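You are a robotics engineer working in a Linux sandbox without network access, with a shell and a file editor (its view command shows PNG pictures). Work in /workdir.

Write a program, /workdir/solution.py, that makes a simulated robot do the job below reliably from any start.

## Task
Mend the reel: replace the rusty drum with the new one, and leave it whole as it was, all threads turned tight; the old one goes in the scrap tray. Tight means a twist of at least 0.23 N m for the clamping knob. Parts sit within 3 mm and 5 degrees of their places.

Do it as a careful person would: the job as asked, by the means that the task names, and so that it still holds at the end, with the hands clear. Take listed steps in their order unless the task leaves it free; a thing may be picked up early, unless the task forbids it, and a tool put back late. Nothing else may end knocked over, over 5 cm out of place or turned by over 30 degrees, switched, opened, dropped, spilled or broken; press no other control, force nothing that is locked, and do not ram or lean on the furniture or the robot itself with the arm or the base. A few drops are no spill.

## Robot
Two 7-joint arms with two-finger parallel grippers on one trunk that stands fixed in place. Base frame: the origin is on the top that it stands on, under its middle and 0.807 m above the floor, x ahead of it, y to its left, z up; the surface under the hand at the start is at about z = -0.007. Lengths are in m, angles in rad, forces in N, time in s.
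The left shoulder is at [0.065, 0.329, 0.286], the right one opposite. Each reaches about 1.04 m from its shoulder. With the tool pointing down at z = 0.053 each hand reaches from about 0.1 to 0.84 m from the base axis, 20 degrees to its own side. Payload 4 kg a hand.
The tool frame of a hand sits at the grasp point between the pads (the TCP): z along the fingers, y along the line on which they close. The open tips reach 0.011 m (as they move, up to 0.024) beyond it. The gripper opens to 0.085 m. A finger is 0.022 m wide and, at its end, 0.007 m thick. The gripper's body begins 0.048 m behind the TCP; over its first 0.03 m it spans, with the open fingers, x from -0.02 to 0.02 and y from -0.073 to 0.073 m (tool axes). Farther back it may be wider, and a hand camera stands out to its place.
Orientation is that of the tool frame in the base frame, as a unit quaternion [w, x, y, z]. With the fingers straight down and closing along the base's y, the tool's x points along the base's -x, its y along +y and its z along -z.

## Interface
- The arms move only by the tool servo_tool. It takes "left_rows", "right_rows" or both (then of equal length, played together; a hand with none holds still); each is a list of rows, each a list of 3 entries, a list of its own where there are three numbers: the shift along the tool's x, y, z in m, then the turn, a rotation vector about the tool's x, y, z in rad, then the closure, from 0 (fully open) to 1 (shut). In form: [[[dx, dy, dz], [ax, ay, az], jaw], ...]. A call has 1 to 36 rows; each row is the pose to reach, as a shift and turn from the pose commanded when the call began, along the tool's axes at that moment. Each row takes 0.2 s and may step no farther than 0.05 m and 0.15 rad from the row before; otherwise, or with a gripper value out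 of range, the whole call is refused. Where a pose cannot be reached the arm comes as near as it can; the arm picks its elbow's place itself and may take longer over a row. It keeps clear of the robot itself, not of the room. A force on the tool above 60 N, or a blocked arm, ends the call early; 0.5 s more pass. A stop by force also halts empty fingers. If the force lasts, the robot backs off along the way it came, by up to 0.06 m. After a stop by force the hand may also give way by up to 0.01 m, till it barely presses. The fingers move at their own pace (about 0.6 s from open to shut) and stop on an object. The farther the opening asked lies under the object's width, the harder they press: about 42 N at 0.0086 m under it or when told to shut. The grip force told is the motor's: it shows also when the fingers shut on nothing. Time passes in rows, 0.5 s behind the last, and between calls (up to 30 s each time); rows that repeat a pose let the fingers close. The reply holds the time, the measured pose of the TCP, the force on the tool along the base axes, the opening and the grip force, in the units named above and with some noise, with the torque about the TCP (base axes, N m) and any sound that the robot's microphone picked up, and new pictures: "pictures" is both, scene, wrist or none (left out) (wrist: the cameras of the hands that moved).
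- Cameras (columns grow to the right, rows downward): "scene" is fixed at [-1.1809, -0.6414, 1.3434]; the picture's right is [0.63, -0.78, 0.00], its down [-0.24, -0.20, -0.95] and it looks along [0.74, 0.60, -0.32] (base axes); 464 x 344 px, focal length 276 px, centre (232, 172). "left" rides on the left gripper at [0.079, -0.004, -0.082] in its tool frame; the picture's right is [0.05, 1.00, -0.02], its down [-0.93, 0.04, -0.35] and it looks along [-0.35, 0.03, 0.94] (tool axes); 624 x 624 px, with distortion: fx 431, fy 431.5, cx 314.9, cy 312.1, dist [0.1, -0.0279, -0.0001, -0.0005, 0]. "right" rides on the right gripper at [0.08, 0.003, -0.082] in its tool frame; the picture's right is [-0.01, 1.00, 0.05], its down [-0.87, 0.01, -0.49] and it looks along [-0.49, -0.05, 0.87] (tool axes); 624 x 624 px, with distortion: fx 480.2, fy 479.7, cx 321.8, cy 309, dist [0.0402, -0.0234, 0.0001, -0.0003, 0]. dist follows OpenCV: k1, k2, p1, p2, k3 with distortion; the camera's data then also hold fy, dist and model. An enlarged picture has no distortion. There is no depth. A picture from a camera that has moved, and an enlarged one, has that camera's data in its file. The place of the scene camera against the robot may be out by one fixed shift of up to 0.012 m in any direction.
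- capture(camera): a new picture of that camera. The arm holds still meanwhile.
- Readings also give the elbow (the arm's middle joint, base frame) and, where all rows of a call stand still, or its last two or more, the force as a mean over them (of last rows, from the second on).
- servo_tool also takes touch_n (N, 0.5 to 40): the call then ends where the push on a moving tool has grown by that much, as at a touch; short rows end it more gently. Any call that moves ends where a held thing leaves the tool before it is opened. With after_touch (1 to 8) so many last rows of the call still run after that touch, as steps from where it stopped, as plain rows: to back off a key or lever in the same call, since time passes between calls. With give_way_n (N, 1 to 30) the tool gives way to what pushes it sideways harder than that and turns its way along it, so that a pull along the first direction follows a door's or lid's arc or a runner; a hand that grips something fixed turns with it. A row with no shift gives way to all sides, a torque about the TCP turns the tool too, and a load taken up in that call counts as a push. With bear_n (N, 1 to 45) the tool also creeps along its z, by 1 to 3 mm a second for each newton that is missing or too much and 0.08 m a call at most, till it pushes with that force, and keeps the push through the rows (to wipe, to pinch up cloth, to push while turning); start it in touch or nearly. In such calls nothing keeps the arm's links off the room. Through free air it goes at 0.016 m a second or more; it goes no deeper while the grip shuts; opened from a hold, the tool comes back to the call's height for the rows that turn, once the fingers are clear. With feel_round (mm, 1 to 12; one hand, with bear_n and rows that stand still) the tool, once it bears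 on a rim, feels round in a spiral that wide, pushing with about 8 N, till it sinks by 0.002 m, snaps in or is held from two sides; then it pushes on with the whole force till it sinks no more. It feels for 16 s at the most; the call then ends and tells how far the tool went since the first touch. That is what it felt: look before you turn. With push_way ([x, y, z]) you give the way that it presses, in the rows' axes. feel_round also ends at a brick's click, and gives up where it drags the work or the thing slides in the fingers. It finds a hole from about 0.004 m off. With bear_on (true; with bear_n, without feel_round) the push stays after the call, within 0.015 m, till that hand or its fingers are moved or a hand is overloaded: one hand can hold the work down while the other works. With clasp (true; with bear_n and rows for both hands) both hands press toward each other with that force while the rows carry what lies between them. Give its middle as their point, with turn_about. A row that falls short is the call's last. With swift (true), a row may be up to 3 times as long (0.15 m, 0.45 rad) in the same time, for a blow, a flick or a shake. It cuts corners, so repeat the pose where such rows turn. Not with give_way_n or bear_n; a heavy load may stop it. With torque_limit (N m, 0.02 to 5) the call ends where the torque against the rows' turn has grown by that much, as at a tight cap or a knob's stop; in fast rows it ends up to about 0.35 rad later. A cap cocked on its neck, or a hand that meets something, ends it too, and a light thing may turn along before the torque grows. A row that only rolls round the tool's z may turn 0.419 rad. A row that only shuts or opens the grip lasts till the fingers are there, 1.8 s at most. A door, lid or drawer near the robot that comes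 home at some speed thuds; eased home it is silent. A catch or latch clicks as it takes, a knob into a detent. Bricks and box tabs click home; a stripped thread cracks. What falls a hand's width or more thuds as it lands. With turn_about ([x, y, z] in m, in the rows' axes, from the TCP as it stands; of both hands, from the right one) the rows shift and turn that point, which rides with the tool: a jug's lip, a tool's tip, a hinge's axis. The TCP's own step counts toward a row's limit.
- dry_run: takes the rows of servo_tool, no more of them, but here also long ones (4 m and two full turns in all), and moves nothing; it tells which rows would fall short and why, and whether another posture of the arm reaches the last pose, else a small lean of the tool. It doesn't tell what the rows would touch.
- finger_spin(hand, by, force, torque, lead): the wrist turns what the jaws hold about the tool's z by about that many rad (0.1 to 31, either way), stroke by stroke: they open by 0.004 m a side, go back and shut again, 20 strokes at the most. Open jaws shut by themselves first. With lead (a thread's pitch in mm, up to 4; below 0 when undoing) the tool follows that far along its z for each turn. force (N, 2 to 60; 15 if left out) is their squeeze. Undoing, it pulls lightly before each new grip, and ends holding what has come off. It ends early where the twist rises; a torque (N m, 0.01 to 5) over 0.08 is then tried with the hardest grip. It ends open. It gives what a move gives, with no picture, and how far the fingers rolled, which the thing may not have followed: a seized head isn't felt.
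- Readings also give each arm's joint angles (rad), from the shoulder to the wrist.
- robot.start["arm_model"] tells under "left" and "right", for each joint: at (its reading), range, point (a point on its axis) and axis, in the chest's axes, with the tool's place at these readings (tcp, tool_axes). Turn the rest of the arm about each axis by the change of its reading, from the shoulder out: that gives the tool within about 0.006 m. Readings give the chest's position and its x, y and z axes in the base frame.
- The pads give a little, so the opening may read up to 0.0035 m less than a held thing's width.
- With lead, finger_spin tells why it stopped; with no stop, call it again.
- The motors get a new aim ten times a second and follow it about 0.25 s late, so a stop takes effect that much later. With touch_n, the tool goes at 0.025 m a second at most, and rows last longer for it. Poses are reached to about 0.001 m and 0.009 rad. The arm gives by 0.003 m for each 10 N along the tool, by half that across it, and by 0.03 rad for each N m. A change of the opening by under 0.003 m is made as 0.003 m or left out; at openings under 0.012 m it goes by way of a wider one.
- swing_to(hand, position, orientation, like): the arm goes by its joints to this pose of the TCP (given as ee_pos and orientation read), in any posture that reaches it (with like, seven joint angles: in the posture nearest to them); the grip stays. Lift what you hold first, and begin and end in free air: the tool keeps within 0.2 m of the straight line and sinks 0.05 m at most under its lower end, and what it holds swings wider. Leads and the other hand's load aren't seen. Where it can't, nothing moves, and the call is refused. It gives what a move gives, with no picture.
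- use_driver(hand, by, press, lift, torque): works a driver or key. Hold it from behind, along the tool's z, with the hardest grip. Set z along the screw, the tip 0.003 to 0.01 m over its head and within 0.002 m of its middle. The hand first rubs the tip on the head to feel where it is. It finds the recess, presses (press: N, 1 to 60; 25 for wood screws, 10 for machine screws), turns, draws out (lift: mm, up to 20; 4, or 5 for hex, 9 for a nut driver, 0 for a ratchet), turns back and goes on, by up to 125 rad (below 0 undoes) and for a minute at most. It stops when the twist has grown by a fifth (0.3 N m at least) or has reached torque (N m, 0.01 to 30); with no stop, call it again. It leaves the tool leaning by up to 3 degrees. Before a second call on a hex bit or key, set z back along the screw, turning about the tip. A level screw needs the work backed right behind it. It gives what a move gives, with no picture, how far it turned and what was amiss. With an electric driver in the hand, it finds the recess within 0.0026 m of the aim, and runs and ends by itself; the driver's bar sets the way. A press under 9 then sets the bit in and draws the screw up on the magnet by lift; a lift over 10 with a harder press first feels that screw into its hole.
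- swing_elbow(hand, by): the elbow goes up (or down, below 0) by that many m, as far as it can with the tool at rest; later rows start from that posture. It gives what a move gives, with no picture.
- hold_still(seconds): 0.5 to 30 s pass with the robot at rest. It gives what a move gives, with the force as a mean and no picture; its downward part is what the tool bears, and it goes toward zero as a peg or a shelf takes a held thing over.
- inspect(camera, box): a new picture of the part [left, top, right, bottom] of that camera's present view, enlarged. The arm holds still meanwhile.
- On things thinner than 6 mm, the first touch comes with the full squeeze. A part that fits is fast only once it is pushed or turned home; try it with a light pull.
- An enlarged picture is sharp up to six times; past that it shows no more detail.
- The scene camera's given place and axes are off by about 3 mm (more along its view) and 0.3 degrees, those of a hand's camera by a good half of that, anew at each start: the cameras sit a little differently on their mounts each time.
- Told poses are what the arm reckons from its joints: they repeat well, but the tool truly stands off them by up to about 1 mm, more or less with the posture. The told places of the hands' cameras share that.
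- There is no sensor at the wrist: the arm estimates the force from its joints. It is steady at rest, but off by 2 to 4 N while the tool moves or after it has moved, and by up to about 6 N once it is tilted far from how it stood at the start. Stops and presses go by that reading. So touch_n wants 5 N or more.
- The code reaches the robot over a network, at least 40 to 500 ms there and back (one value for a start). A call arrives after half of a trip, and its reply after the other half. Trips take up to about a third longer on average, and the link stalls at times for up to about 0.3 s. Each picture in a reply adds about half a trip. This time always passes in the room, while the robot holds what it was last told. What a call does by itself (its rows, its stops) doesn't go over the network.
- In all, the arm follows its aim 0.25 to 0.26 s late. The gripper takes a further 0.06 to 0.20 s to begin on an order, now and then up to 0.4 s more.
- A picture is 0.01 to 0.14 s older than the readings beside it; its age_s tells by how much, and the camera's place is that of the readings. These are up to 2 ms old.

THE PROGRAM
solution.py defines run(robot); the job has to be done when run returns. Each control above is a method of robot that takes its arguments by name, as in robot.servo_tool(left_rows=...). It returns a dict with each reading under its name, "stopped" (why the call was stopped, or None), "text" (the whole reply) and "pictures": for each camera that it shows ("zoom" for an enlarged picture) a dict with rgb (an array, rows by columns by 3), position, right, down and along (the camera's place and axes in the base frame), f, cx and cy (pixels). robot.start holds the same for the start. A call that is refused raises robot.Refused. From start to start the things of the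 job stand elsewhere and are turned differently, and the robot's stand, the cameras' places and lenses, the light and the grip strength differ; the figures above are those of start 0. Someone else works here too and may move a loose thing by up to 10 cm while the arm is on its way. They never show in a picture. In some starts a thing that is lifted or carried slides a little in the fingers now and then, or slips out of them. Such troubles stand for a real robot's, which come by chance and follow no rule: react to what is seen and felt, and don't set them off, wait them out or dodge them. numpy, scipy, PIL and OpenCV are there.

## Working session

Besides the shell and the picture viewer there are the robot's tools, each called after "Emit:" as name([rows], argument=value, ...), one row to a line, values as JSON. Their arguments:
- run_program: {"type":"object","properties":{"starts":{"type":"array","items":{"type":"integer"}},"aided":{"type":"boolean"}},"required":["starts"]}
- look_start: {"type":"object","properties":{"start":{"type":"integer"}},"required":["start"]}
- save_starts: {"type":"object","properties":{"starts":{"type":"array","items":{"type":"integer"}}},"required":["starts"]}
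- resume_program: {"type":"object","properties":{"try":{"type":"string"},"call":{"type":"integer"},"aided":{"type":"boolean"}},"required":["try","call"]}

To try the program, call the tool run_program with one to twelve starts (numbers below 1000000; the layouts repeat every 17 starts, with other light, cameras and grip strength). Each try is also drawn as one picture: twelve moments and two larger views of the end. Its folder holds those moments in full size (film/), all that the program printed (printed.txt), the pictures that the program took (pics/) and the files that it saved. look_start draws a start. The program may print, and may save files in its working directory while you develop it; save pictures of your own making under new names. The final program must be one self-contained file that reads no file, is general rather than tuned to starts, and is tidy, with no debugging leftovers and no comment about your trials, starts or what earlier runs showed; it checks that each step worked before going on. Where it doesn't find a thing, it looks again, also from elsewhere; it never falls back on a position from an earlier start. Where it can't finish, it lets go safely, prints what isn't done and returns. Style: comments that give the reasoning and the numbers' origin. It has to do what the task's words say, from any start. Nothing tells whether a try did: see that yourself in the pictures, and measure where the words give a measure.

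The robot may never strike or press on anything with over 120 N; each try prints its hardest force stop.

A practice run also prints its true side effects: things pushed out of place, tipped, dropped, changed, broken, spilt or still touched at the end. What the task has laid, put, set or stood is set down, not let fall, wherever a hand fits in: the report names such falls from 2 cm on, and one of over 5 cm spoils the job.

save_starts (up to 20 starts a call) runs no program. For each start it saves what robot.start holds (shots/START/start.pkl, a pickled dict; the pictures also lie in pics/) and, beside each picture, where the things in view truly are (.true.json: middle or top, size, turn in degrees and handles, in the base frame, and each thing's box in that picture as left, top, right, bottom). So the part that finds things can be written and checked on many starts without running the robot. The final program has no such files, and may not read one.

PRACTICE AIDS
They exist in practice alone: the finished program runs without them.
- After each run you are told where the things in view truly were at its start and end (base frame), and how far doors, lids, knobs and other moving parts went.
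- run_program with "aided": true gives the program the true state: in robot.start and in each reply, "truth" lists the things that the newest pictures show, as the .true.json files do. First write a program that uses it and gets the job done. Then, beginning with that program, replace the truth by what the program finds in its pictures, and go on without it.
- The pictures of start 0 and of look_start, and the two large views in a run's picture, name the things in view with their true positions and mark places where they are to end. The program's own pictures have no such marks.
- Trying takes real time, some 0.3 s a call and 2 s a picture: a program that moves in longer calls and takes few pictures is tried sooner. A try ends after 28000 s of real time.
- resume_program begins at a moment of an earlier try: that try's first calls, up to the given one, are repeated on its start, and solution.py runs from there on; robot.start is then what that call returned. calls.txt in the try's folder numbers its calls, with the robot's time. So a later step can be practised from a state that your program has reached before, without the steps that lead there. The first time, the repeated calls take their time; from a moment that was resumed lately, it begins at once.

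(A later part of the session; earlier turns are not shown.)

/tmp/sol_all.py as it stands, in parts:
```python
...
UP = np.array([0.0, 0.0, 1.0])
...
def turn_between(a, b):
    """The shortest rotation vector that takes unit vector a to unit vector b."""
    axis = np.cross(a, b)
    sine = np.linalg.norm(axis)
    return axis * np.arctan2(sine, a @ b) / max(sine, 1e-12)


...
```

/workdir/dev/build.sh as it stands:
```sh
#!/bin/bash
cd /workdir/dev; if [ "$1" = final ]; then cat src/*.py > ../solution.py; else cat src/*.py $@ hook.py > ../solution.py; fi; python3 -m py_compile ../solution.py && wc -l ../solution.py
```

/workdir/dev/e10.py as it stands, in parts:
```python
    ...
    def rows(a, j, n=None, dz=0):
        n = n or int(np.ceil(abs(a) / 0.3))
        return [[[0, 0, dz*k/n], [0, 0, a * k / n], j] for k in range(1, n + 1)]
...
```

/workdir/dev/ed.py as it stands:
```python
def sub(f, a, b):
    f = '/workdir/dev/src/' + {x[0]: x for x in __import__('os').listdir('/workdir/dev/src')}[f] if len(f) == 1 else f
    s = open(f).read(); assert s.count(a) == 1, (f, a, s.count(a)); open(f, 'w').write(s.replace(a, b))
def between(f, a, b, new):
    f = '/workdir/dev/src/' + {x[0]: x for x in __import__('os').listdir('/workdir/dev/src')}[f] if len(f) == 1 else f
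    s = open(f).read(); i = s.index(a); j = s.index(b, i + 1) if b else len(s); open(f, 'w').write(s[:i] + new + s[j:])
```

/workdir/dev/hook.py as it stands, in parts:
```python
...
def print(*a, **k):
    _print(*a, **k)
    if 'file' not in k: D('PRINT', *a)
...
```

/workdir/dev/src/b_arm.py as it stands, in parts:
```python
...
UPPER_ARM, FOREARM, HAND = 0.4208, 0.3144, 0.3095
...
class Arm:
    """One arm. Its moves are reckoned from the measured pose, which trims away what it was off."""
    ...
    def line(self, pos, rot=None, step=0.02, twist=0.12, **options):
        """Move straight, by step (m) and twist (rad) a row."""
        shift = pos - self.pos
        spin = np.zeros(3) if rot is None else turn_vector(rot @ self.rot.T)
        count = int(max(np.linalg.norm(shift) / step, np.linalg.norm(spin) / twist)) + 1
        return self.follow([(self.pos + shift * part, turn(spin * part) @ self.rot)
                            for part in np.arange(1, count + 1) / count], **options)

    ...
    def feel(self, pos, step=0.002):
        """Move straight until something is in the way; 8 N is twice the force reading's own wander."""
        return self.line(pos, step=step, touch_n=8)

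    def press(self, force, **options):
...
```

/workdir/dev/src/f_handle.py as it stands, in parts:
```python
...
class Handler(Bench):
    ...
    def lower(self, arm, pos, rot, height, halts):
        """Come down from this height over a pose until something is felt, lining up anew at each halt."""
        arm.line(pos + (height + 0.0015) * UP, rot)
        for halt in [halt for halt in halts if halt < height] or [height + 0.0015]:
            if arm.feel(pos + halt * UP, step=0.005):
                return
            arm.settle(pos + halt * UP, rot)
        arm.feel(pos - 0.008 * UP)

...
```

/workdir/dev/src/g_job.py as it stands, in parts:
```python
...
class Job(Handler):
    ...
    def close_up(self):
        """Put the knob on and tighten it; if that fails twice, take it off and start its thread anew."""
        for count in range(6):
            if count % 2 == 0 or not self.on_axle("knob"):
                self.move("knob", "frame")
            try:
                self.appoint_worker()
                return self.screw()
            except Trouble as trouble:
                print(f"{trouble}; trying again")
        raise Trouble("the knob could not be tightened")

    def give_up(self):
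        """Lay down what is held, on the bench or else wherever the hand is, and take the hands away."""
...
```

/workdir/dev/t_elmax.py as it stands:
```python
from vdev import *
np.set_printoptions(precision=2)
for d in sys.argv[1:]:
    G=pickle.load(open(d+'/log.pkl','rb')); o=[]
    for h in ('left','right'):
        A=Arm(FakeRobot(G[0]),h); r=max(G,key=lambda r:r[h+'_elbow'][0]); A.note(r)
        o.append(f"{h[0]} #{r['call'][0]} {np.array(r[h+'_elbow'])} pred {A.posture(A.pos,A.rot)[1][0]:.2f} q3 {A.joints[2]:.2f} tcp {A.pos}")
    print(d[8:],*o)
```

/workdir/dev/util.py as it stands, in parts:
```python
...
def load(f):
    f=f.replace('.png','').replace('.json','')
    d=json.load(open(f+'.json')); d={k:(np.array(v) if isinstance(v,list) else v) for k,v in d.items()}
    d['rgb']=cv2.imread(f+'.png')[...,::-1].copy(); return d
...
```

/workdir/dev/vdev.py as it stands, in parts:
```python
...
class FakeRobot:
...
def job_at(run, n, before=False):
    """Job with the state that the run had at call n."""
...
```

Emit:
run_program(starts=[36,38,39,43,49,50,45,37], aided=true)

```text
start 36: the program ran to its end; ended at 986 s after 393 calls; force stops 0; side effects: none; picture: runs/029_start36/film.png
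truly, at the start (base frame, m): reel frame middle [0.199, -0.031, 0.031], turned -97.0 degrees; new drum middle [0.335, -0.355, 0.011], turned -67.0 degrees; strap spool middle [0.199, -0.031, 0.031], turned -97.0 degrees; side plate middle [0.199, -0.031, 0.049], turned -97.0 degrees; reel scrap top [0.207, 0.227, 0.001], turned -102.0 degrees; reel leaflet middle [0.587, -0.042, 0.264], turned -87.0 degrees; leaflet riser middle [0.568, -0.043, 0.064], turned -87.0 degrees; reel parts board middle [0.344, -0.349, 0.005], turned -76.0 degrees; postage label printer print button middle [0.563, -0.405, 0.092], slid to -0.0 (shut 0.0, open 0.002); scrap tray middle [0.207, 0.227, 0.011], turned -102.0 degrees; label roll lid middle [0.64, -0.373, 0.095], turned to -0.0 degrees (shut 0.0, open 100.0); postage label printer middle [0.593, -0.376, 0.043], turned -87.0 degrees; punch lever middle [0.578, 0.429, 0.283], turned to -0.0 degrees (shut 0.0, open 60.0); postage label printer plug middle [0.752, -0.446, 0.165], turned -87.0 degrees; punch waste drawer middle [0.482, 0.424, 0.009], slid to 0.0 (shut 0.0, open 0.12)
truly, at the end (base frame, m): reel frame middle [0.199, -0.032, 0.031], turned -98.0 degrees; strap spool middle [0.2, -0.032, 0.031], turned -98.0 degrees; side plate middle [0.199, -0.032, 0.049], turned -98.0 degrees; clamping knob middle [0.199, -0.032, 0.059], turned 111.0 degrees; rusty drum middle [0.206, 0.224, 0.008], turned -87.0 degrees; reel scrap top [0.207, 0.227, 0.001], turned -102.0 degrees; receipt pad middle [0.258, -0.627, -0.001], turned -84.0 degrees; calculator clear key middle [0.229, -0.769, 0.01], slid to -0.0 (shut 0.0, open 0.002); calculator one key middle [0.258, -0.765, 0.013], slid to -0.0 (shut 0.0, open 0.002); calculator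 four key middle [0.287, -0.761, 0.016], slid to -0.0 (shut 0.0, open 0.002); calculator seven key middle [0.315, -0.758, 0.019], slid to -0.0 (shut 0.0, open 0.002); small blue t-shirt middle [0.088, -0.809, 0.03], its own corners (two of the hem, then the upper outer ends) [[0.009, -0.822, -0.002], [0.079, -0.805, -0.002], [0.142, -0.903, -0.003], [0.028, -0.736, -0.003]], the middle of its top edge [0.176, -0.827, 0.004], 19% lying open; calculator zero key middle [0.233, -0.799, 0.01], slid to -0.0 (shut 0.0, open 0.002); calculator two key middle [0.262, -0.795, 0.013], slid to -0.0 (shut 0.0, open 0.002); calculator five key middle [0.291, -0.791, 0.016], slid to -0.0 (shut 0.0, open 0.002); calculator eight key middle [0.319, -0.787, 0.019], slid to -0.0 (shut 0.0, open 0.002)
truly, parts that move: postage label printer print button slides from 0 (shut) to 2 (open) mm: -0 at the start, -0 to -0 on the way, -0 at the end; label roll lid turns from 0 (shut) to 100 (open) degrees: -0 at the start, -0 to -0 on the way, -0 at the end; punch lever turns from 0 (shut) to 60 (open) degrees: -0 at the start, -0 to -0 on the way, -0 at the end; punch waste drawer slides from 0 (shut) to 120 (open) mm: 0 at the start, 0 to 0 on the way, 0 at the end; punch pins slides from 0 (shut) to 15 (open) mm: -0 at the start, -0 to -0 on the way, -0 at the end; calculator seven key slides from 0 (shut) to 2 (open) mm: -0 at the start, -0 to -0 on the way, -0 at the end; calculator clear key slides from 0 (shut) to 2 (open) mm: -0 at the start, -0 to -0 on the way, -0 at the end; calculator one key slides from 0 (shut) to 2 (open) mm: -0 at the start, -0 to -0 on the way, -0 at the end
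the part slipped out of the fingers; trying again
The reel is mended.
calls 393 pictures 54

start 38: the program ran to its end; ended at 1037 s after 405 calls; force stops 0; side effects: none; picture: runs/029_start38/film.png
truly, at the start (base frame, m): reel frame middle [0.202, 0.009, 0.029], turned -78.0 degrees; new drum middle [0.23, -0.27, 0.009], turned -144.0 degrees; strap spool middle [0.202, 0.009, 0.029], turned -78.0 degrees; side plate middle [0.202, 0.009, 0.048], turned -78.0 degrees; clamping knob middle [0.202, 0.009, 0.058], turned -78.0 degrees; reel scrap top [0.264, 0.299, -0.003], turned -107.0 degrees; reel leaflet middle [0.61, -0.011, 0.261], turned -95.0 degrees; punch lever middle [0.62, 0.45, 0.278], turned to -0.0 degrees (shut 0.0, open 60.0); leaflet riser middle [0.592, -0.01, 0.061], turned -95.0 degrees; scrap tray middle [0.264, 0.299, 0.006], turned -107.0 degrees; punch waste drawer middle [0.525, 0.446, 0.006], slid to 0.0 (shut 0.0, open 0.118); reel parts board middle [0.278, -0.28, 0.002], turned -108.0 degrees; heavy hole punch middle [0.561, 0.447, 0.045], turned -87.0 degrees; alkaline battery middle [0.118, -0.185, 0.0], turned -76.0 degrees
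truly, at the end (base frame, m): reel frame middle [0.198, 0.011, 0.029], turned -82.0 degrees; strap spool middle [0.198, 0.012, 0.029], turned -89.0 degrees; side plate middle [0.198, 0.011, 0.048], turned -82.0 degrees; clamping knob middle [0.198, 0.011, 0.058], turned -2.0 degrees; rusty drum middle [0.264, 0.304, 0.005], turned -78.0 degrees; reel scrap top [0.264, 0.299, -0.003], turned -107.0 degrees; receipt pad middle [0.286, -0.602, -0.004], turned -84.0 degrees; small blue t-shirt middle [0.114, -0.781, 0.027], its own corners (two of the hem, then the upper outer ends) [[0.034, -0.793, -0.005], [0.105, -0.778, -0.005], [0.167, -0.877, -0.006], [0.055, -0.708, -0.006]], the middle of its top edge [0.202, -0.801, 0.001], 19% lying open; calculator clear key middle [0.256, -0.743, 0.007], slid to -0.0 (shut 0.0, open 0.002); calculator one key middle [0.285, -0.74, 0.01], slid to -0.0 (shut 0.0, open 0.002); calculator four key middle [0.313, -0.737, 0.013], slid to -0.0 (shut 0.0, open 0.002); calculator zero key middle [0.259, -0.773, 0.007], slid to -0.0 (shut 0.0, open 0.002); calculator seven key middle [0.342, -0.733, 0.016], slid to -0.0 (shut 0.0, open 0.002); calculator two key middle [0.288, -0.77, 0.01], slid to -0.0 (shut 0.0, open 0.002); calculator five key middle [0.317, -0.766, 0.013], slid to -0.0 (shut 0.0, open 0.002); calculator equals key middle [0.263, -0.803, 0.007], slid to -0.0 (shut 0.0, open 0.002)
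truly, parts that move: punch lever turns from 0 (shut) to 60 (open) degrees: -0 at the start, -0 to -0 on the way, -0 at the end; punch waste drawer slides from 0 (shut) to 118 (open) mm: 0 at the start, 0 to 0 on the way, 0 at the end; label roll lid turns from 0 (shut) to 100 (open) degrees: -0 at the start, -0 to -0 on the way, -0 at the end; calculator clear key slides from 0 (shut) to 2 (open) mm: -0 at the start, -0 to -0 on the way, -0 at the end; calculator one key slides from 0 (shut) to 2 (open) mm: -0 at the start, -0 to -0 on the way, -0 at the end; calculator four key slides from 0 (shut) to 2 (open) mm: -0 at the start, -0 to -0 on the way, -0 at the end; calculator zero key slides from 0 (shut) to 2 (open) mm: -0 at the start, -0 to -0 on the way, -0 at the end; calculator seven key slides from 0 (shut) to 2 (open) mm: -0 at the start, -0 to -0 on the way, -0 at the end
The reel is mended.
calls 405 pictures 52

start 39: the program ran to its end; ended at 1085 s after 405 calls; force stops 0; side effects: none; picture: runs/029_start39/film.png
truly, at the start (base frame, m): reel frame middle [0.318, -0.041, 0.027], turned -52.0 degrees; new drum middle [0.316, -0.299, 0.008], turned 56.0 degrees; strap spool middle [0.318, -0.041, 0.028], turned -52.0 degrees; side plate middle [0.318, -0.041, 0.045], turned -52.0 degrees; clamping knob middle [0.318, -0.041, 0.055], turned -52.0 degrees; reel scrap top [0.232, 0.204, -0.003], turned -73.0 degrees; reel leaflet middle [0.578, -0.079, 0.261], turned -86.0 degrees; leaflet riser middle [0.559, -0.08, 0.06], turned -86.0 degrees; punch lever middle [0.626, 0.364, 0.269], turned to -0.0 degrees (shut 0.0, open 60.0); postage label printer print button middle [0.614, -0.47, 0.088], slid to -0.0 (shut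 0.0, open 0.002); label roll lid middle [0.689, -0.438, 0.091], turned to -0.0 degrees (shut 0.0, open 100.0); postage label printer middle [0.643, -0.441, 0.039], turned -87.0 degrees; reel parts board middle [0.284, -0.335, 0.001], turned -85.0 degrees; scrap tray middle [0.232, 0.204, 0.006], turned -73.0 degrees; punch waste drawer middle [0.534, 0.359, 0.005], slid to 0.0 (shut 0.0, open 0.115); heavy hole punch middle [0.569, 0.361, 0.043], turned -87.0 degrees
truly, at the end (base frame, m): reel frame middle [0.319, -0.045, 0.027], turned -54.0 degrees; strap spool middle [0.318, -0.046, 0.028], turned -60.0 degrees; side plate middle [0.319, -0.045, 0.045], turned -53.0 degrees; clamping knob middle [0.319, -0.045, 0.055], turned 15.0 degrees; rusty drum middle [0.232, 0.204, 0.004], turned -72.0 degrees; reel scrap top [0.232, 0.205, -0.003], turned -73.0 degrees; receipt pad middle [0.308, -0.692, -0.005], turned -84.0 degrees; reel parts board middle [0.284, -0.335, 0.001], turned -85.0 degrees; small blue t-shirt middle [0.137, -0.873, 0.027], its own corners (two of the hem, then the upper outer ends) [[0.058, -0.886, -0.006], [0.129, -0.87, -0.006], [0.192, -0.968, -0.006], [0.078, -0.801, -0.006]], the middle of its top edge [0.226, -0.892, 0.001], 19% lying open
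truly, parts that move: punch lever turns from 0 (shut) to 60 (open) degrees: -0 at the start, -0 to -0 on the way, -0 at the end; postage label printer print button slides from 0 (shut) to 2 (open) mm: -0 at the start, -0 to -0 on the way, -0 at the end; label roll lid turns from 0 (shut) to 100 (open) degrees: -0 at the start, -0 to -0 on the way, -0 at the end; punch waste drawer slides from 0 (shut) to 115 (open) mm: 0 at the start, 0 to 0 on the way, 0 at the end; calculator clear key slides from 0 (shut) to 2 (open) mm: -0 at the start, -0 to -0 on the way, -0 at the end; middle left bench drawer slides from 0 (shut) to 450 (open) mm: 0 at the start, 0 to 0 on the way, 0 at the end; calculator one key slides from 0 (shut) to 2 (open) mm: -0 at the start, -0 to -0 on the way, -0 at the end; calculator four key slides from 0 (shut) to 2 (open) mm: -0 at the start, -0 to -0 on the way, -0 at the end
The reel is mended.
calls 405 pictures 52

start 43: the program ran to its end; ended at 975 s after 389 calls; force stops 0; side effects: none; picture: runs/029_start43/film.png
truly, at the start (base frame, m): reel frame middle [0.248, -0.044, 0.033], turned -67.0 degrees; new drum middle [0.218, -0.324, 0.014], turned -32.0 degrees; strap spool middle [0.248, -0.044, 0.034], turned -67.0 degrees; side plate middle [0.248, -0.044, 0.052], turned -67.0 degrees; clamping knob middle [0.248, -0.044, 0.063], turned -17.0 degrees; reel scrap top [0.167, 0.159, 0.003], turned -87.0 degrees; reel leaflet middle [0.551, -0.106, 0.267], turned -96.0 degrees; leaflet riser middle [0.533, -0.104, 0.067], turned -96.0 degrees; postage label printer print button middle [0.499, -0.471, 0.093], slid to -0.0 (shut 0.0, open 0.002); reel parts board middle [0.259, -0.335, 0.008],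 turned -86.0 degrees; label roll lid middle [0.576, -0.443, 0.097], turned to -0.0 degrees (shut 0.0, open 100.0); punch lever middle [0.554, 0.362, 0.281], turned to -0.0 degrees (shut 0.0, open 60.0); postage label printer middle [0.53, -0.443, 0.045], turned -89.0 degrees; scrap tray middle [0.167, 0.159, 0.013], turned -87.0 degrees; punch pins middle [0.565, 0.362, 0.074], slid to -0.0 (shut 0.0, open 0.015)
truly, at the end (base frame, m): reel frame middle [0.246, -0.045, 0.033], turned -71.0 degrees; strap spool middle [0.246, -0.046, 0.034], turned -65.0 degrees; side plate middle [0.246, -0.045, 0.052], turned -71.0 degrees; clamping knob middle [0.246, -0.045, 0.062], turned -135.0 degrees; rusty drum middle [0.166, 0.156, 0.011], turned -84.0 degrees; reel scrap top [0.167, 0.159, 0.003], turned -87.0 degrees; receipt pad middle [0.182, -0.677, 0.002], turned -86.0 degrees; calculator four key middle [0.204, -0.812, 0.019], slid to -0.0 (shut 0.0, open 0.002); calculator seven key middle [0.233, -0.81, 0.022], slid to -0.0 (shut 0.0, open 0.002); calculator one key middle [0.175, -0.815, 0.016], slid to -0.0 (shut 0.0, open 0.002); calculator clear key middle [0.146, -0.817, 0.013], slid to -0.0 (shut 0.0, open 0.002); reel parts board middle [0.259, -0.335, 0.008], turned -86.0 degrees; calculator five key middle [0.206, -0.842, 0.019], slid to -0.0 (shut 0.0, open 0.002); calculator eight key middle [0.235, -0.84, 0.022], slid to -0.0 (shut 0.0, open 0.002); calculator two key middle [0.177, -0.844, 0.016], slid to -0.0 (shut 0.0, open 0.002); calculator zero key middle [0.148, -0.847, 0.013], slid to -0.0 (shut 0.0, open 0.002)
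truly, parts that move: postage label printer print button slides from 0 (shut) to 2 (open) mm: -0 at the start, -0 to -0 on the way, -0 at the end; label roll lid turns from 0 (shut) to 100 (open) degrees: -0 at the start, -0 to -0 on the way, -0 at the end; punch lever turns from 0 (shut) to 60 (open) degrees: -0 at the start, -0 to -0 on the way, -0 at the end; punch pins slides from 0 (shut) to 15 (open) mm: -0 at the start, -0 to -0 on the way, -0 at the end; punch waste drawer slides from 0 (shut) to 117 (open) mm: 0 at the start, 0 to 0 on the way, 0 at the end; calculator four key slides from 0 (shut) to 2 (open) mm: -0 at the start, -0 to -0 on the way, -0 at the end; calculator seven key slides from 0 (shut) to 2 (open) mm: -0 at the start, -0 to -0 on the way, -0 at the end; calculator one key slides from 0 (shut) to 2 (open) mm: -0 at the start, -0 to -0 on the way, -0 at the end
The reel is mended.
calls 389 pictures 52

start 49: the program ran to its end; ended at 962 s after 401 calls; force stops 0; side effects: none; picture: runs/029_start49/film.png
truly, at the start (base frame, m): reel frame middle [0.201, -0.037, 0.03], turned -82.0 degrees; new drum middle [0.316, -0.27, 0.01], turned -140.0 degrees; strap spool middle [0.201, -0.037, 0.031], turned -82.0 degrees; side plate middle [0.201, -0.037, 0.05], turned -82.0 degrees; punch waste drawer middle [0.446, 0.36, 0.006], slid to 0.0 (shut 0.0, open 0.115); punch pins middle [0.548, 0.365, 0.067], slid to -0.0 (shut 0.0, open 0.015); heavy hole punch middle [0.481, 0.362, 0.044], turned -87.0 degrees; scrap tray middle [0.22, 0.179, 0.007], turned -119.0 degrees; reel leaflet middle [0.565, -0.078, 0.261], turned -85.0 degrees; postage label printer print button middle [0.514, -0.47, 0.088],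 slid to -0.0 (shut 0.0, open 0.002); reel parts board middle [0.295, -0.295, 0.003], turned -87.0 degrees; leaflet riser middle [0.547, -0.08, 0.061], turned -85.0 degrees; label roll lid middle [0.59, -0.439, 0.092], turned to -0.0 degrees (shut 0.0, open 100.0); postage label printer middle [0.544, -0.441, 0.04], turned -87.0 degrees; top left bench drawer middle [0.127, 0.23, -0.154], slid to 0.0 (shut 0.0, open 0.45)
truly, at the end (base frame, m): reel frame middle [0.201, -0.038, 0.03], turned -82.0 degrees; strap spool middle [0.201, -0.037, 0.031], turned -87.0 degrees; side plate middle [0.201, -0.037, 0.05], turned -82.0 degrees; clamping knob middle [0.201, -0.038, 0.06], turned 94.0 degrees; receipt pad middle [0.205, -0.687, -0.004], turned -84.0 degrees; calculator four key middle [0.232, -0.822, 0.014], slid to -0.0 (shut 0.0, open 0.002); calculator one key middle [0.203, -0.825, 0.011], slid to -0.0 (shut 0.0, open 0.002); calculator seven key middle [0.26, -0.818, 0.017], slid to -0.0 (shut 0.0, open 0.002); calculator clear key middle [0.174, -0.828, 0.008], slid to -0.0 (shut 0.0, open 0.002); calculator five key middle [0.235, -0.852, 0.014], slid to -0.0 (shut 0.0, open 0.002); calculator two key middle [0.206, -0.855, 0.011], slid to -0.0 (shut 0.0, open 0.002); calculator zero key middle [0.177, -0.858, 0.008], slid to -0.0 (shut 0.0, open 0.002); postal scale tare button middle [0.431, -0.742, 0.021], slid to -0.0 (shut 0.0, open 0.002); small blue t-shirt middle [0.032, -0.866, 0.028], its own corners (two of the hem, then the upper outer ends) [[-0.047, -0.878, -0.005], [0.023, -0.863, -0.005], [0.085, -0.961, -0.005], [-0.026, -0.793, -0.005]], the middle of its top edge [0.12, -0.886, 0.002], 19% lying open; reel parts board middle [0.295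, -0.295, 0.003], turned -87.0 degrees; desk calculator middle [0.248, -0.865, 0.008], turned -83.0 degrees
truly, parts that move: punch waste drawer slides from 0 (shut) to 115 (open) mm: 0 at the start, 0 to 0 on the way, 0 at the end; punch pins slides from 0 (shut) to 15 (open) mm: -0 at the start, -0 to -0 on the way, -0 at the end; postage label printer print button slides from 0 (shut) to 2 (open) mm: -0 at the start, -0 to -0 on the way, -0 at the end; label roll lid turns from 0 (shut) to 100 (open) degrees: -0 at the start, -0 to -0 on the way, -0 at the end; top left bench drawer slides from 0 (shut) to 450 (open) mm: 0 at the start, 0 to 0 on the way, 0 at the end; calculator four key slides from 0 (shut) to 2 (open) mm: -0 at the start, -0 to -0 on the way, -0 at the end; calculator one key slides from 0 (shut) to 2 (open) mm: -0 at the start, -0 to -0 on the way, -0 at the end; calculator seven key slides from 0 (shut) to 2 (open) mm: -0 at the start, -0 to -0 on the way, -0 at the end
The reel is mended.
calls 401 pictures 52

start 50: the program ran to its end; ended at 975 s after 429 calls; force stops 0; side effects: none; picture: runs/029_start50/film.png
truly, at the start (base frame, m): reel frame middle [0.253, 0.221, 0.026], turned -92.0 degrees; new drum middle [0.315, 0.038, 0.008], turned 115.0 degrees; strap spool middle [0.253, 0.221, 0.027], turned -92.0 degrees; side plate middle [0.253, 0.221, 0.045], turned -92.0 degrees; clamping knob middle [0.253, 0.221, 0.055], turned -134.0 degrees; reel scrap top [0.272, 0.441, -0.004], turned -97.0 degrees; reel leaflet middle [0.569, 0.171, 0.26], turned -96.0 degrees; punch lever middle [0.633, 0.639, 0.261], turned to -0.0 degrees (shut 0.0, open 60.0); leaflet riser middle [0.55, 0.173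, 0.06], turned -96.0 degrees; scrap tray middle [0.272, 0.441, 0.006], turned -97.0 degrees; reel parts board middle [0.299, -0.035, 0.001], turned -96.0 degrees; postage label printer print button middle [0.52, -0.188, 0.088], slid to -0.0 (shut 0.0, open 0.002); punch waste drawer middle [0.544, 0.645, 0.004], slid to 0.0 (shut 0.0, open 0.112); heavy hole punch middle [0.578, 0.643, 0.041], turned -94.0 degrees; label roll lid middle [0.6, -0.165, 0.092], turned to -0.0 degrees (shut 0.0, open 100.0); postage label printer middle [0.553, -0.162, 0.04], turned -94.0 degrees
truly, at the end (base frame, m): reel frame middle [0.253, 0.225, 0.026], turned -92.0 degrees; strap spool middle [0.252, 0.225, 0.027], turned -89.0 degrees; side plate middle [0.253, 0.225, 0.045], turned -93.0 degrees; clamping knob middle [0.253, 0.225, 0.054], turned -45.0 degrees; reel scrap top [0.272, 0.441, -0.004], turned -97.0 degrees; calculator six key middle [0.202, -0.567, 0.013], slid to -0.0 (shut 0.0, open 0.002); calculator three key middle [0.173, -0.567, 0.01], slid to -0.0 (shut 0.0, open 0.002); calculator times key middle [0.202, -0.597, 0.013], slid to -0.0 (shut 0.0, open 0.002); calculator five key middle [0.202, -0.537, 0.013], slid to -0.0 (shut 0.0, open 0.002); calculator nine key middle [0.231, -0.567, 0.016], slid to -0.0 (shut 0.0, open 0.002); calculator minus key middle [0.173, -0.597, 0.01], slid to -0.0 (shut 0.0, open 0.002); calculator two key middle [0.173, -0.537, 0.01], slid to -0.0 (shut 0.0, open 0.002); calculator divide key middle [0.231, -0.597, 0.016], slid to -0.0 (shut 0.0, open 0.002); calculator eight key middle [0.231, -0.537, 0.016], slid to -0.0 (shut 0.0, open 0.002); calculator equals key middle [0.144, -0.567, 0.007], slid to -0.0 (shut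 0.0, open 0.002); calculator plus key middle [0.144, -0.597, 0.007], slid to -0.0 (shut 0.0, open 0.002)
truly, parts that move: punch lever turns from 0 (shut) to 60 (open) degrees: -0 at the start, -0 to -0 on the way, -0 at the end; postage label printer print button slides from 0 (shut) to 2 (open) mm: -0 at the start, -0 to -0 on the way, -0 at the end; punch waste drawer slides from 0 (shut) to 112 (open) mm: 0 at the start, 0 to 0 on the way, 0 at the end; label roll lid turns from 0 (shut) to 100 (open) degrees: -0 at the start, -0 to -0 on the way, -0 at the end; postal scale tare button slides from 0 (shut) to 2 (open) mm: -0 at the start, -0 to -0 on the way, -0 at the end; calculator eight key slides from 0 (shut) to 2 (open) mm: -0 at the start, -0 to -0 on the way, -0 at the end; calculator clear key slides from 0 (shut) to 2 (open) mm: -0 at the start, -0 to -0 on the way, -0 at the end; calculator nine key slides from 0 (shut) to 2 (open) mm: -0 at the start, -0 to -0 on the way, -0 at the end
  [222] ['heard: thud', 'stopped in row 6 (right hand): the held thing left the tool; the commanded pose is now the measured one']
the part slipped out of the fingers; trying again
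  [230] ['heard: thud']
the part slipped out of the fingers; trying again
the knob does not sit in its place; trying again
The reel is mended.
calls 429 pictures 60

start 45: the program ran to its end; ended at 939 s after 389 calls; force stops 0; side effects: none; picture: runs/029_start45/film.png
truly, at the start (base frame, m): reel frame middle [0.225, -0.021, 0.025], turned -86.0 degrees; new drum middle [0.206, -0.38, 0.006], turned -45.0 degrees; strap spool middle [0.225, -0.021, 0.026], turned -86.0 degrees; side plate middle [0.225, -0.021, 0.044], turned -86.0 degrees; reel scrap top [0.248, 0.178, -0.005], turned -113.0 degrees; reel leaflet middle [0.594, -0.134, 0.259], turned -99.0 degrees; leaflet riser middle [0.576, -0.131, 0.059], turned -99.0 degrees; punch lever middle [0.624, 0.334, 0.266], turned to -0.0 degrees (shut 0.0, open 60.0); scrap tray middle [0.248, 0.178, 0.005], turned -113.0 degrees; postage label printer print button middle [0.539, -0.495, 0.082], slid to -0.0 (shut 0.0, open 0.002); reel parts board middle [0.263, -0.375, 0.0], turned -83.0 degrees; label roll lid middle [0.614, -0.471, 0.085], turned to -0.0 degrees (shut 0.0, open 100.0); postage label printer middle [0.57, -0.469, 0.035], turned -92.0 degrees
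truly, at the end (base frame, m): reel frame middle [0.223, -0.021, 0.025], turned -88.0 degrees; strap spool middle [0.224, -0.021, 0.026], turned -88.0 degrees; side plate middle [0.223, -0.021, 0.044], turned -87.0 degrees; clamping knob middle [0.223, -0.021, 0.054], turned 69.0 degrees; reel scrap top [0.248, 0.178, -0.005], turned -113.0 degrees; receipt pad middle [0.213, -0.689, -0.006], turned -89.0 degrees; reel parts board middle [0.263, -0.375, 0.0], turned -83.0 degrees; calculator one key middle [0.201, -0.827, 0.008], slid to -0.0 (shut 0.0, open 0.002); calculator four key middle [0.23, -0.825, 0.011], slid to -0.0 (shut 0.0, open 0.002); calculator clear key middle [0.172, -0.828, 0.005], slid to -0.0 (shut 0.0, open 0.002); calculator seven key middle [0.259, -0.824, 0.014], slid to -0.0 (shut 0.0, open 0.002); calculator two key middle [0.202, -0.857, 0.008], slid to -0.0 (shut 0.0, open 0.002); calculator five key middle [0.231, -0.855, 0.011], slid to -0.0 (shut 0.0, open 0.002); calculator zero key middle [0.173, -0.858, 0.005], slid to -0.0 (shut 0.0, open 0.002); calculator eight key middle [0.26, -0.854, 0.014], slid to -0.0 (shut 0.0, open 0.002); small blue t-shirt middle [0.028, -0.855, 0.025], its own corners (two of the hem, then the upper outer ends) [[-0.052, -0.861, -0.007], [0.019, -0.851, -0.008], [0.073, -0.954, -0.008], [-0.025, -0.777, -0.008]], the middle of its top edge [0.114, -0.881, -0.001], 19% lying open
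truly, parts that move: punch lever turns from 0 (shut) to 60 (open) degrees: -0 at the start, -0 to -0 on the way, -0 at the end; postage label printer print button slides from 0 (shut) to 2 (open) mm: -0 at the start, -0 to -0 on the way, -0 at the end; label roll lid turns from 0 (shut) to 100 (open) degrees: -0 at the start, -0 to -0 on the way, -0 at the end; punch waste drawer slides from 0 (shut) to 114 (open) mm: 0 at the start, 0 to 0 on the way, 0 at the end; punch pins slides from 0 (shut) to 15 (open) mm: -0 at the start, -0 to -0 on the way, -0 at the end; postal scale tare button slides from 0 (shut) to 2 (open) mm: -0 at the start, -0 to -0 on the way, -0 at the end; calculator one key slides from 0 (shut) to 2 (open) mm: -0 at the start, -0 to -0 on the way, -0 at the end; calculator four key slides from 0 (shut) to 2 (open) mm: -0 at the start, -0 to -0 on the way, -0 at the end
The reel is mended.
calls 389 pictures 52

start 37: the program ran to its end; ended at 1004 s after 419 calls; force stops 0; side effects: none; picture: runs/029_start37/film.png
truly, at the start (base frame, m): reel frame middle [0.393, 0.246, 0.03], turned -98.0 degrees; new drum middle [0.245, -0.011, 0.011], turned 14.0 degrees; strap spool middle [0.393, 0.246, 0.031], turned -98.0 degrees; side plate middle [0.393, 0.246, 0.049], turned -98.0 degrees; clamping knob middle [0.393, 0.246, 0.059], turned -98.0 degrees; reel scrap top [0.326, 0.498, 0.0], turned -97.0 degrees; scrap tray middle [0.326, 0.498, 0.01], turned -97.0 degrees; punch lever middle [0.67, 0.654, 0.275], turned to -0.0 degrees (shut 0.0, open 60.0); reel leaflet middle [0.602, 0.219, 0.263], turned -93.0 degrees; leaflet riser middle [0.583, 0.221, 0.063], turned -93.0 degrees; punch waste drawer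 middle [0.577, 0.661, 0.007], slid to 0.0 (shut 0.0, open 0.117); postage label printer print button middle [0.542, -0.17, 0.088], slid to -0.0 (shut 0.0, open 0.002); reel parts board middle [0.261, -0.043, 0.004], turned -94.0 degrees; punch pins middle [0.68, 0.653, 0.07], slid to -0.0 (shut 0.0, open 0.015); heavy hole punch middle [0.613, 0.658, 0.046], turned -95.0 degrees; label roll lid middle [0.62, -0.15, 0.092], turned to -0.0 degrees (shut 0.0, open 100.0)
truly, at the end (base frame, m): reel frame middle [0.391, 0.243, 0.03], turned -99.0 degrees; strap spool middle [0.392, 0.243, 0.031], turned -97.0 degrees; side plate middle [0.391, 0.243, 0.049], turned -98.0 degrees; clamping knob middle [0.391, 0.243, 0.059], turned -73.0 degrees; reel scrap top [0.326, 0.498, 0.0], turned -97.0 degrees; calculator minus key middle [0.187, -0.575, 0.013], slid to -0.0 (shut 0.0, open 0.002); calculator times key middle [0.216, -0.575, 0.015], slid to -0.0 (shut 0.0, open 0.002); calculator three key middle [0.188, -0.545, 0.013], slid to -0.0 (shut 0.0, open 0.002); calculator six key middle [0.217, -0.545, 0.015], slid to -0.0 (shut 0.0, open 0.002); calculator plus key middle [0.158, -0.574, 0.01], slid to -0.0 (shut 0.0, open 0.002); calculator equals key middle [0.159, -0.544, 0.01], slid to -0.0 (shut 0.0, open 0.002); calculator divide key middle [0.245, -0.575, 0.018], slid to -0.0 (shut 0.0, open 0.002); calculator nine key middle [0.246, -0.545, 0.018], slid to -0.0 (shut 0.0, open 0.002); calculator two key middle [0.188, -0.515, 0.013], slid to -0.0 (shut 0.0, open 0.002); calculator five key middle [0.217, -0.515, 0.015], slid to -0.0 (shut 0.0, open 0.002); calculator zero key middle [0.159, -0.514, 0.01], slid to -0.0 (shut 0.0, open 0.002)
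truly, parts that move: punch lever turns from 0 (shut) to 60 (open) degrees: -0 at the start, -0 to -0 on the way, -0 at the end; punch waste drawer slides from 0 (shut) to 117 (open) mm: 0 at the start, 0 to 0 on the way, 0 at the end; postage label printer print button slides from 0 (shut) to 2 (open) mm: -0 at the start, -0 to -0 on the way, -0 at the end; punch pins slides from 0 (shut) to 15 (open) mm: -0 at the start, -0 to -0 on the way, -0 at the end; label roll lid turns from 0 (shut) to 100 (open) degrees: -0 at the start, -0 to -0 on the way, -0 at the end; top left bench drawer slides from 0 (shut) to 450 (open) mm: 0 at the start, 0 to 0 on the way, 0 at the end; postal scale tare button slides from 0 (shut) to 2 (open) mm: -0 at the start, -0 to -0 on the way, -0 at the end; calculator eight key slides from 0 (shut) to 2 (open) mm: -0 at the start, -0 to -0 on the way, -0 at the end
The reel is mended.
calls 419 pictures 52
```

```bash
cd /workdir/dev; grep -h "hold" ../runs/029*/dbg.txt | cut -c1-140; python3 t_elmax.py ../runs/029* | cut -c1-150; grep -B7 -A1 "does not sit" ../runs/029_start50/dbg.txt | cut -c1-140; awk '/PLAN rusty/{p=1} /PLAN new drum/{p=0} p' ../runs/029_start50/dbg.txt | cut -c1-140;  awk '/PLAN new drum/{p=1} /PLAN spool frame/{p=0} p' ../runs/029_start50/dbg.txt | grep -v "fit frame" | cut -c1-140
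```

```text
[49 t=189] hold [ 0.6 -0.  -0.2] [-1.8  1.1 24.9] sw 0.39 elbow [277.9  99.1 562.1] [277.8  99.1 562. ]
[317 t=784] hold [ 1.  -0.2 -0.4] [-1.9  1.3 24.1] sw 0.34 elbow [287.  111.  564.1] [289.2 115.7 566.1]
[49 t=174] hold [-0.   0.6 -3.3] [-2.2  4.5 24.2] sw -0.25 elbow [216.9 638.  524.9] [245.9 610.5 538.3]
[327 t=784] hold [-0.6  0.5 -3.5] [-2.5  4.8 24.9] sw -0.11 elbow [232.9 614.1 543.8] [270.3 576.6 554.2]
[49 t=192] hold [ 0.6  0.2 -0.4] [-0.2  1.9 23.9] sw 0.24 elbow [309. 162. 580.] [311.9 169.7 582.2]
[312 t=803] hold [-0.3 -0.5 -0.5] [-1.8  2.9 24.2] sw 0.32 elbow [306.2 136.9 568. ] [308.4 144.7 570.4]
[49 t=200] hold [-0.3 -0.1 -3.6] [-4.5  2.1 24.9] sw 0.40 elbow [315.1 106.2 534. ] [320.7 120.3 541. ]
[309 t=840] hold [-0.1 -0.5 -0.6] [-3.9  3.4 23.4] sw 0.35 elbow [266.8  94.  566. ] [275.5 112.4 574.3]
[49 t=193] hold [ 0.4 -0.7 -1.5] [-3.3  3.4 24.7] sw 0.40 elbow [296.   98.  545.9] [301.  110.1 551.4]
[304 t=766] hold [ 0.4 -0.6 -1.6] [-2.6  2.6 26.6] sw 0.31 elbow [295.1 116.9 561.9] [300.1 127.1 565.4]
[49 t=188] hold [ 0.5  0.1 -0.1] [-0.4  4.5 23.8] sw 0.29 elbow [287.9 123.9 573. ] [293.  134.8 576.7]
[311 t=750] hold [-0.  -0.2  0. ] [-1.3  4.8 25.2] sw 0.33 elbow [279.  109.8 570. ] [284.2 122.6 575.2]
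[49 t=191] hold [ 0.5  0.  -0.1] [-2.2  4.8 24.6] sw 0.28 elbow [267.9 112.  579.9] [272.8 122.2 583.4]
[320 t=764] hold [ 0.4 -0.2 -0.3] [-3.2  7.  23.5] sw 0.35 elbow [287.  106.9 560.1] [287.1 106.4 560.4]
[49 t=185] hold [-0.2  0.6  0.3] [ 1.2  4.  25.8] sw -0.06 elbow [296.  557.9 549. ] [307.3 543.2 551.1]
[344 t=776] hold [-0.5  0.3 -0.4] [ 0.5  1.7 27.1] sw -0.39 elbow [282.9 581.1 539.9] [288.1 571.4 544.2]
029_start36 l #378 [0.29 0.11 0.56] pred 0.33 q3 0.52 tcp [0.26 0.04 0.03] r #230 [ 0.26 -0.43  0.64] pred 0.27 q3 -0.17 tcp [ 0.34 -0.36  0.03]
029_start37 l #217 [0.25 0.15 0.62] pred 0.27 q3 0.28 tcp [0.39 0.24 0.02] r #143 [ 0.31 -0.05  0.47] pred 0.24 q3 -0.54 tcp [0.39 0.25 0.09]
029_start38 l #104 [0.31 0.16 0.58] pred 0.34 q3 0.41 tcp [0.23 0.09 0.02] r #232 [ 0.26 -0.19  0.63] pred 0.27 q3 0.17 tcp [ 0.23 -0.27  0.03]
029_start39 l #57 [0.32 0.11 0.53] pred 0.36 q3 0.60 tcp [0.31 0.05 0.02] r #378 [ 0.3  -0.25  0.62] pred 0.20 q3 -0.67 tcp [ 0.32 -0.04  0.07]
029_start43 l #100 [0.3  0.1  0.55] pred 0.35 q3 0.61 tcp [0.27 0.04 0.03] r #216 [ 0.29 -0.3   0.64] pred 0.29 q3 0.02 tcp [ 0.22 -0.32  0.03]
029_start45 l #87 [0.29 0.12 0.57] pred 0.33 q3 0.49 tcp [0.27 0.05 0.02] r #226 [ 0.29 -0.48  0.61] pred 0.29 q3 0.00 tcp [ 0.21 -0.39  0.02]
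029_start49 l #321 [0.29 0.11 0.56] pred 0.33 q3 0.49 tcp [0.25 0.03 0.02] r #229 [ 0.28 -0.29  0.65] pred 0.27 q3 -0.01 tcp [ 0.32 -0.27  0.02]
029_start50 l #123 [0.3  0.56 0.55] pred 0.32 q3 -0.13 tcp [0.21 0.3  0.02] r #301 [ 0.26 -0.01  0.47] pred 0.23 q3 -0.19 tcp [0.35 0.25 0.02]
[299 t=678]   fit knob ok 0.91 d [-1.2  0.5  0. ] dyaw -0.2 tilt 0.2 h -0.3 TRUE err [-0.7 -0.4 -1.2] tilt 0
[303 t=688] picked knob 0.0293
[305 t=690]   fit knob ok 0.80 d [ 0.1 -0.3  0. ] dyaw -1.4 tilt 0.4 h 105.0 TRUE err [-0.4 -1.1 -0.9] tilt 0
[305 t=690]   fit frame ok 0.81 d [0.1 0.1 0. ] dyaw 0.0 tilt 0.0 h 0.0 TRUE err [-0.4 -0.1 -1.3] tilt 0
[315 t=700]   touch [0.7 1.4 6. ] [-0.6 -1.7 -0.8]
[316 t=701]   fit knob ok 0.70 d [-0.4 -0.2  0. ] dyaw 2.4 tilt 0.5 h 60.9 TRUE err [-0.1 -0.6 -1.7] tilt 0
[319 t=705]   fit knob ok 0.77 d [0.2 0.1 0. ] dyaw -0.5 tilt 0.5 h 60.9 TRUE err [ 0.2 -0.6 -1.7] tilt 0
[319 t=705] PRINT the knob does not sit in its place; trying again
[320 t=706] PLAN knob frame 3.69 right 0.00 tilt 0 0s
[198 t=491] PLAN rusty drum tray 3.42 right 6.02 tilt 0.35 1s
[200 t=496]   fit frame ok 0.72 d [-0.4  0.1  0. ] dyaw -0.0 tilt 0.0 h 0.0 TRUE err [-0.4 -0.2 -1.3] tilt 0
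[200 t=496]   fit rusty drum ok 0.91 d [-0.2  0.1 -0.1] dyaw 0.0 tilt 0.0 h 3.4 TRUE err [-0.6 -0.1 -1.4] tilt 0
[204 t=504]   comes_off True [-0.7  0.8 -4.3]
[205 t=507] picked rusty drum 0.0484
[207 t=510]   fit rusty drum ok 0.81 d [-0.2  0.2  0. ] dyaw 0.0 tilt 0.4 h 107.2 TRUE err [-0.1 -0.7 -1.5] tilt 0
[207 t=510]   fit tray ok 0.00 d [0. 0. 0.] dyaw 0.0 tilt 0.0 h 0.0 TRUE err [ 0.  -1.   0.8] tilt 0
[211 t=520]   fit rusty drum ok 0.85 d [ 0.  -0.1  0. ] dyaw 0.0 tilt 0.1 h 3.0 TRUE err [ 0.1 -0.7 -1.8] tilt 0
[214 t=525]   fit rusty drum ok 0.91 d [-0.1 -0.   0. ] dyaw 0.0 tilt 0.1 h 3.0 TRUE err [-0.  -0.7 -1.8] tilt 0
[214 t=525] put rusty drum tray True [272. 441.  -5.]
[214 t=525] PLAN new drum frame 3.70 right 1.05 tilt 0 0s
[217 t=531]   fit new drum ok 0.88 d [-0.4  1.6  0. ] dyaw 0.0 tilt 0.0 h 7.7 TRUE err [-0.1 -0.9 -1.2] tilt 0
[221 t=540] picked new drum 0.0499
[222 t=542] PRINT   [222] ['heard: thud', 'stopped in row 6 (right hand): the held thing left the tool; the commanded pose is now the measur
[222 t=542] PRINT the part slipped out of the fingers; trying again
[224 t=544]   fit new drum ok 0.88 d [-33.9  73.1  -8.2] dyaw -0.0 tilt 0.3 h -0.7 TRUE err [-0.  -1.7 -1.3] tilt 0
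[224 t=544] PLAN new drum frame 3.69 right 1.31 tilt 0 0s
[226 t=547]   fit new drum ok 0.87 d [0.1 0.6 0. ] dyaw 0.0 tilt 0.3 h -0.7 TRUE err [ 0.1 -1.1 -1.3] tilt 0
[230 t=557] PRINT   [230] ['heard: thud']
[230 t=557] picked new drum 0.0464
[231 t=558]   [231] ['stopped in row 1 (right hand): the held thing left the tool; the commanded pose is now the measured one']
[231 t=558] PRINT the part slipped out of the fingers; trying again
[233 t=560]   fit new drum ok 0.86 d [-0.9  4.   0.8] dyaw 0.0 tilt 0.3 h 0.1 TRUE err [-0.8 -0.1 -0.6] tilt 0
[233 t=560] PLAN new drum frame 3.69 right 1.57 tilt 0 0s
[235 t=562]   fit new drum ok 0.84 d [ 0.3 -0.   0. ] dyaw 0.0 tilt 0.3 h 0.1 TRUE err [-0.6 -0.2 -0.6] tilt 0
[239 t=572] picked new drum 0.0496
[241 t=575]   fit new drum ok 0.87 d [-1.3 -0.1  0. ] dyaw 0.0 tilt 0.1 h 109.5 TRUE err [-0.3 -0.8 -1.3] tilt 0
[248 t=583]   touch [-0.2  0.5 55.3] [-1.1  1.2 -1.6]
[249 t=589]   [249] ['the right tool went since the first touch: [0.0006, 0.0008, -0.0469]', 'stopped in row 8 (right hand): it sank and bea
[250 t=589]   fit new drum ok 0.80 d [ 0.3  0.  -0. ] dyaw 0.0 tilt 0.3 h 3.9 TRUE err [-0.  -0.7 -0.9] tilt 0
[253 t=594]   fit new drum ok 0.85 d [-0.5 -0.8 -0.3] dyaw 0.0 tilt 0.3 h 3.6 TRUE err [-0.1 -0.5 -1.2] tilt 0
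[253 t=594] put new drum frame True [253. 221.  -5.]
```

```bash
cd /workdir/dev; grep -A12 "does not sit" ../runs/029_start50/dbg.txt | cut -c1-140; python3 - <<'E'
from vdev import *
np.set_printoptions(precision=1)
for n in (305,316,319,322):
    j=job_at('029_start50',n); print(n,1000*j.things['frame'].pos,1000*j.things['knob'].pos)
G=pickle.load(open(f'../runs/029_start50/log.pkl','rb'))
for r in G[303:319]:
    A=Arm(FakeRobot(r),'right'); rows=r['call'][2].get('right_rows',[[[0,0,0]]])
    print(r['call'][0], 1000*A.pos, 1000*turn_between(-UP,A.rot[:,2])[:2], len(rows), 1000*A.rot@rows[-1][0], A.force, A.joints, f'{np.linalg.norm(A.pos-HAND*A.rot[:,2]-A.shoulder):.3f}')
E
```

```text
[319 t=705] PRINT the knob does not sit in its place; trying again
[320 t=706] PLAN knob frame 3.69 right 0.00 tilt 0 0s
[322 t=707]   fit knob ok 0.78 d [0.1 0.  0. ] dyaw -0.0 tilt 0.5 h 60.9 TRUE err [ 0.3 -0.5 -1.7] tilt 0
[326 t=714] picked knob 0.0293
[328 t=715]   fit knob ok 0.79 d [ 0.2 -0.2  0. ] dyaw 0.1 tilt 0.3 h 104.0 TRUE err [ 0.5 -0.2 -1.7] tilt 0
[328 t=715]   fit frame ok 0.78 d [1.3 2.1 0. ] dyaw -0.3 tilt 0.0 h 0.0 TRUE err [-0.1  0.  -1.3] tilt 0
[331 t=719]   touch [ 0.3  0.2 11. ] [-2.   1.1  0.7]
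[332 t=722]   [332] ['the right tool went since the first touch: [-0.0003, -0.0002, -0.007]', 'stopped in row 8 (right hand): it sank and be
[333 t=723]   fit knob ok 0.75 d [-0.4  0.2  0.4] dyaw 0.0 tilt 0.1 h 61.3 TRUE err [ 0.6 -0.8 -1.3] tilt 0
[336 t=727]   fit frame ok 0.91 d [-0.6  0.7  0. ] dyaw -0.1 tilt 0.0 h 0.0 TRUE err [ 0.3 -0.3 -1.3] tilt 0
[336 t=727]   fit knob ok 0.78 d [ 0.4 -0.1  0.3] dyaw -0.2 tilt 0.1 h 61.6 TRUE err [ 0.4 -0.2 -1. ] tilt 0
[336 t=727] put knob frame True [253. 225.  52.]
[338 t=737] turning [0.1, -0.74, 0.16, 0.71, -0.27] 23s
305 [252.6 221.9  -8.2] [252.7 222.   93.8]
316 [252.6 221.9  -8.2] [254.9 226.4  51. ]
319 [252.6 221.9  -8.2] [255.2 226.5  51. ]
322 [252.6 221.9  -8.2] [255.3 226.6  51. ]
304 [252.3 221.7 122.4] [4.3 1.4] 5 [-101.7  -28.3    0.9] [ 0.3  1.6 -3.3] [ 1.1  0.8 -0.2  1.2  0.2  1.1  0.2] 0.601
305 [252.9 221.8 122.2] [4.3 1.4] 1 [0. 0. 0.] [ 0.5  1.2 -3.7] [ 1.1  0.8 -0.2  1.2  0.2  1.1  0.2] 0.601
306 [253.4 222.2 123.3] [-4.3  7.1] 1 [0.1 0.1 1.5] [ 0.6 -0.8 -2. ] [ 1.1  0.8 -0.2  1.2  0.2  1.1  0.2] 0.605
307 [252.7 221.3  90.6] [-4.3  7.1] 7 [ -0.4  -0.3 -32.7] [ 0.7 -1.  -2.3] [ 1.1  0.9 -0.2  1.3  0.2  1.   0.2] 0.597
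308 [253.1 223.3  91.3] [8.4 8.5] 1 [ 0.3  0.6 -0. ] [ 2.2 -0.3 -1.1] [ 1.1  0.9 -0.2  1.3  0.2  1.   0.2] 0.596
309 [253.2 221.4  90.2] [-1.5  7.1] 1 [-0.1 -1.5 -0.7] [0.1 0.  0.8] [ 1.1  0.9 -0.2  1.3  0.2  1.   0.2] 0.596
310 [252.4 221.4  90.6] [-4.3  4.2] 1 [-0.2  0.5  0.4] [ 0.3 -0.1 -0.8] [ 1.1  0.9 -0.2  1.3  0.2  1.   0.2] 0.597
311 [252.9 221.8  79.4] [-4.3  4.2] 4 [  0.6   0.5 -15.5] [-0.2 -1.7  6.2] [ 1.1  0.9 -0.2  1.3  0.2  1.   0.2] 0.595
312 [253.1 222.2  79.4] [-1.5  7.1] 1 [ 0.1  0.1 -4.3] [-1.5 -4.8 14.5] [ 1.1  0.9 -0.2  1.3  0.2  1.   0.2] 0.595
313 [253.1 222.2  79.4] [1.4 7.1] 1 [-0.1 -0.3 -4.3] [-3.2 -6.3 20.6] [ 1.1  0.9 -0.2  1.3  0.2  1.   0.2] 0.594
314 [253.7 223.5  79.4] [5.6 5.7] 1 [-0.1 -0.3 -4.3] [-1.8 -5.7 25.1] [ 1.1  0.9 -0.2  1.3  0.2  1.   0.2] 0.594
315 [253.7 223.3  79.4] [9.9 7.1] 4 [-0.7 -1.6 -6. ] [-0.6 -1.7 -0.8] [ 1.1  0.9 -0.2  1.3  0.2  1.   0.2] 0.593
316 [255.7 226.3  79.4] [9.9 7.1] 1 [0. 0. 0.] [-1.9 -2.3  0.1] [ 1.1  0.9 -0.2  1.3  0.2  1.   0.2] 0.597
317 [255.8 225.5  78.6] [8.5 5.7] 2 [0. 0. 0.] [-0.3 -0.5 -1.6] [ 1.1  0.9 -0.2  1.3  0.2  1.   0.2] 0.596
318 [256.1 225.1 121.6] [8.5 5.7] 5 [-0.   0.  43.2] [ 0.8  2.  -2.5] [ 1.1  0.8 -0.2  1.2  0.2  1.1  0.2] 0.605
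319 [256.3 225.2 121.6] [8.5 5.7] 1 [0. 0. 0.] [ 0.8  2.3 -2.5] [ 1.1  0.8 -0.2  1.2  0.2  1.1  0.2] 0.605
```

```bash
cd /workdir/dev; python3 - <<'E'
from ed import *
sub('b','''        return self.line(pos, step=step, touch_n=8)
''','''        return self.line(pos, step=step, touch_n=8) or self.pos[2] - pos[2] > 0.002
''')
sub('f','if halt < height]','if 0 < halt < height]')
sub('g','''        except Trouble as trouble:
            job.give_up()''','''        except (Trouble, ValueError) as trouble:
            job.give_up()''')
E
./build.sh
```

```text
1529 ../solution.py
```

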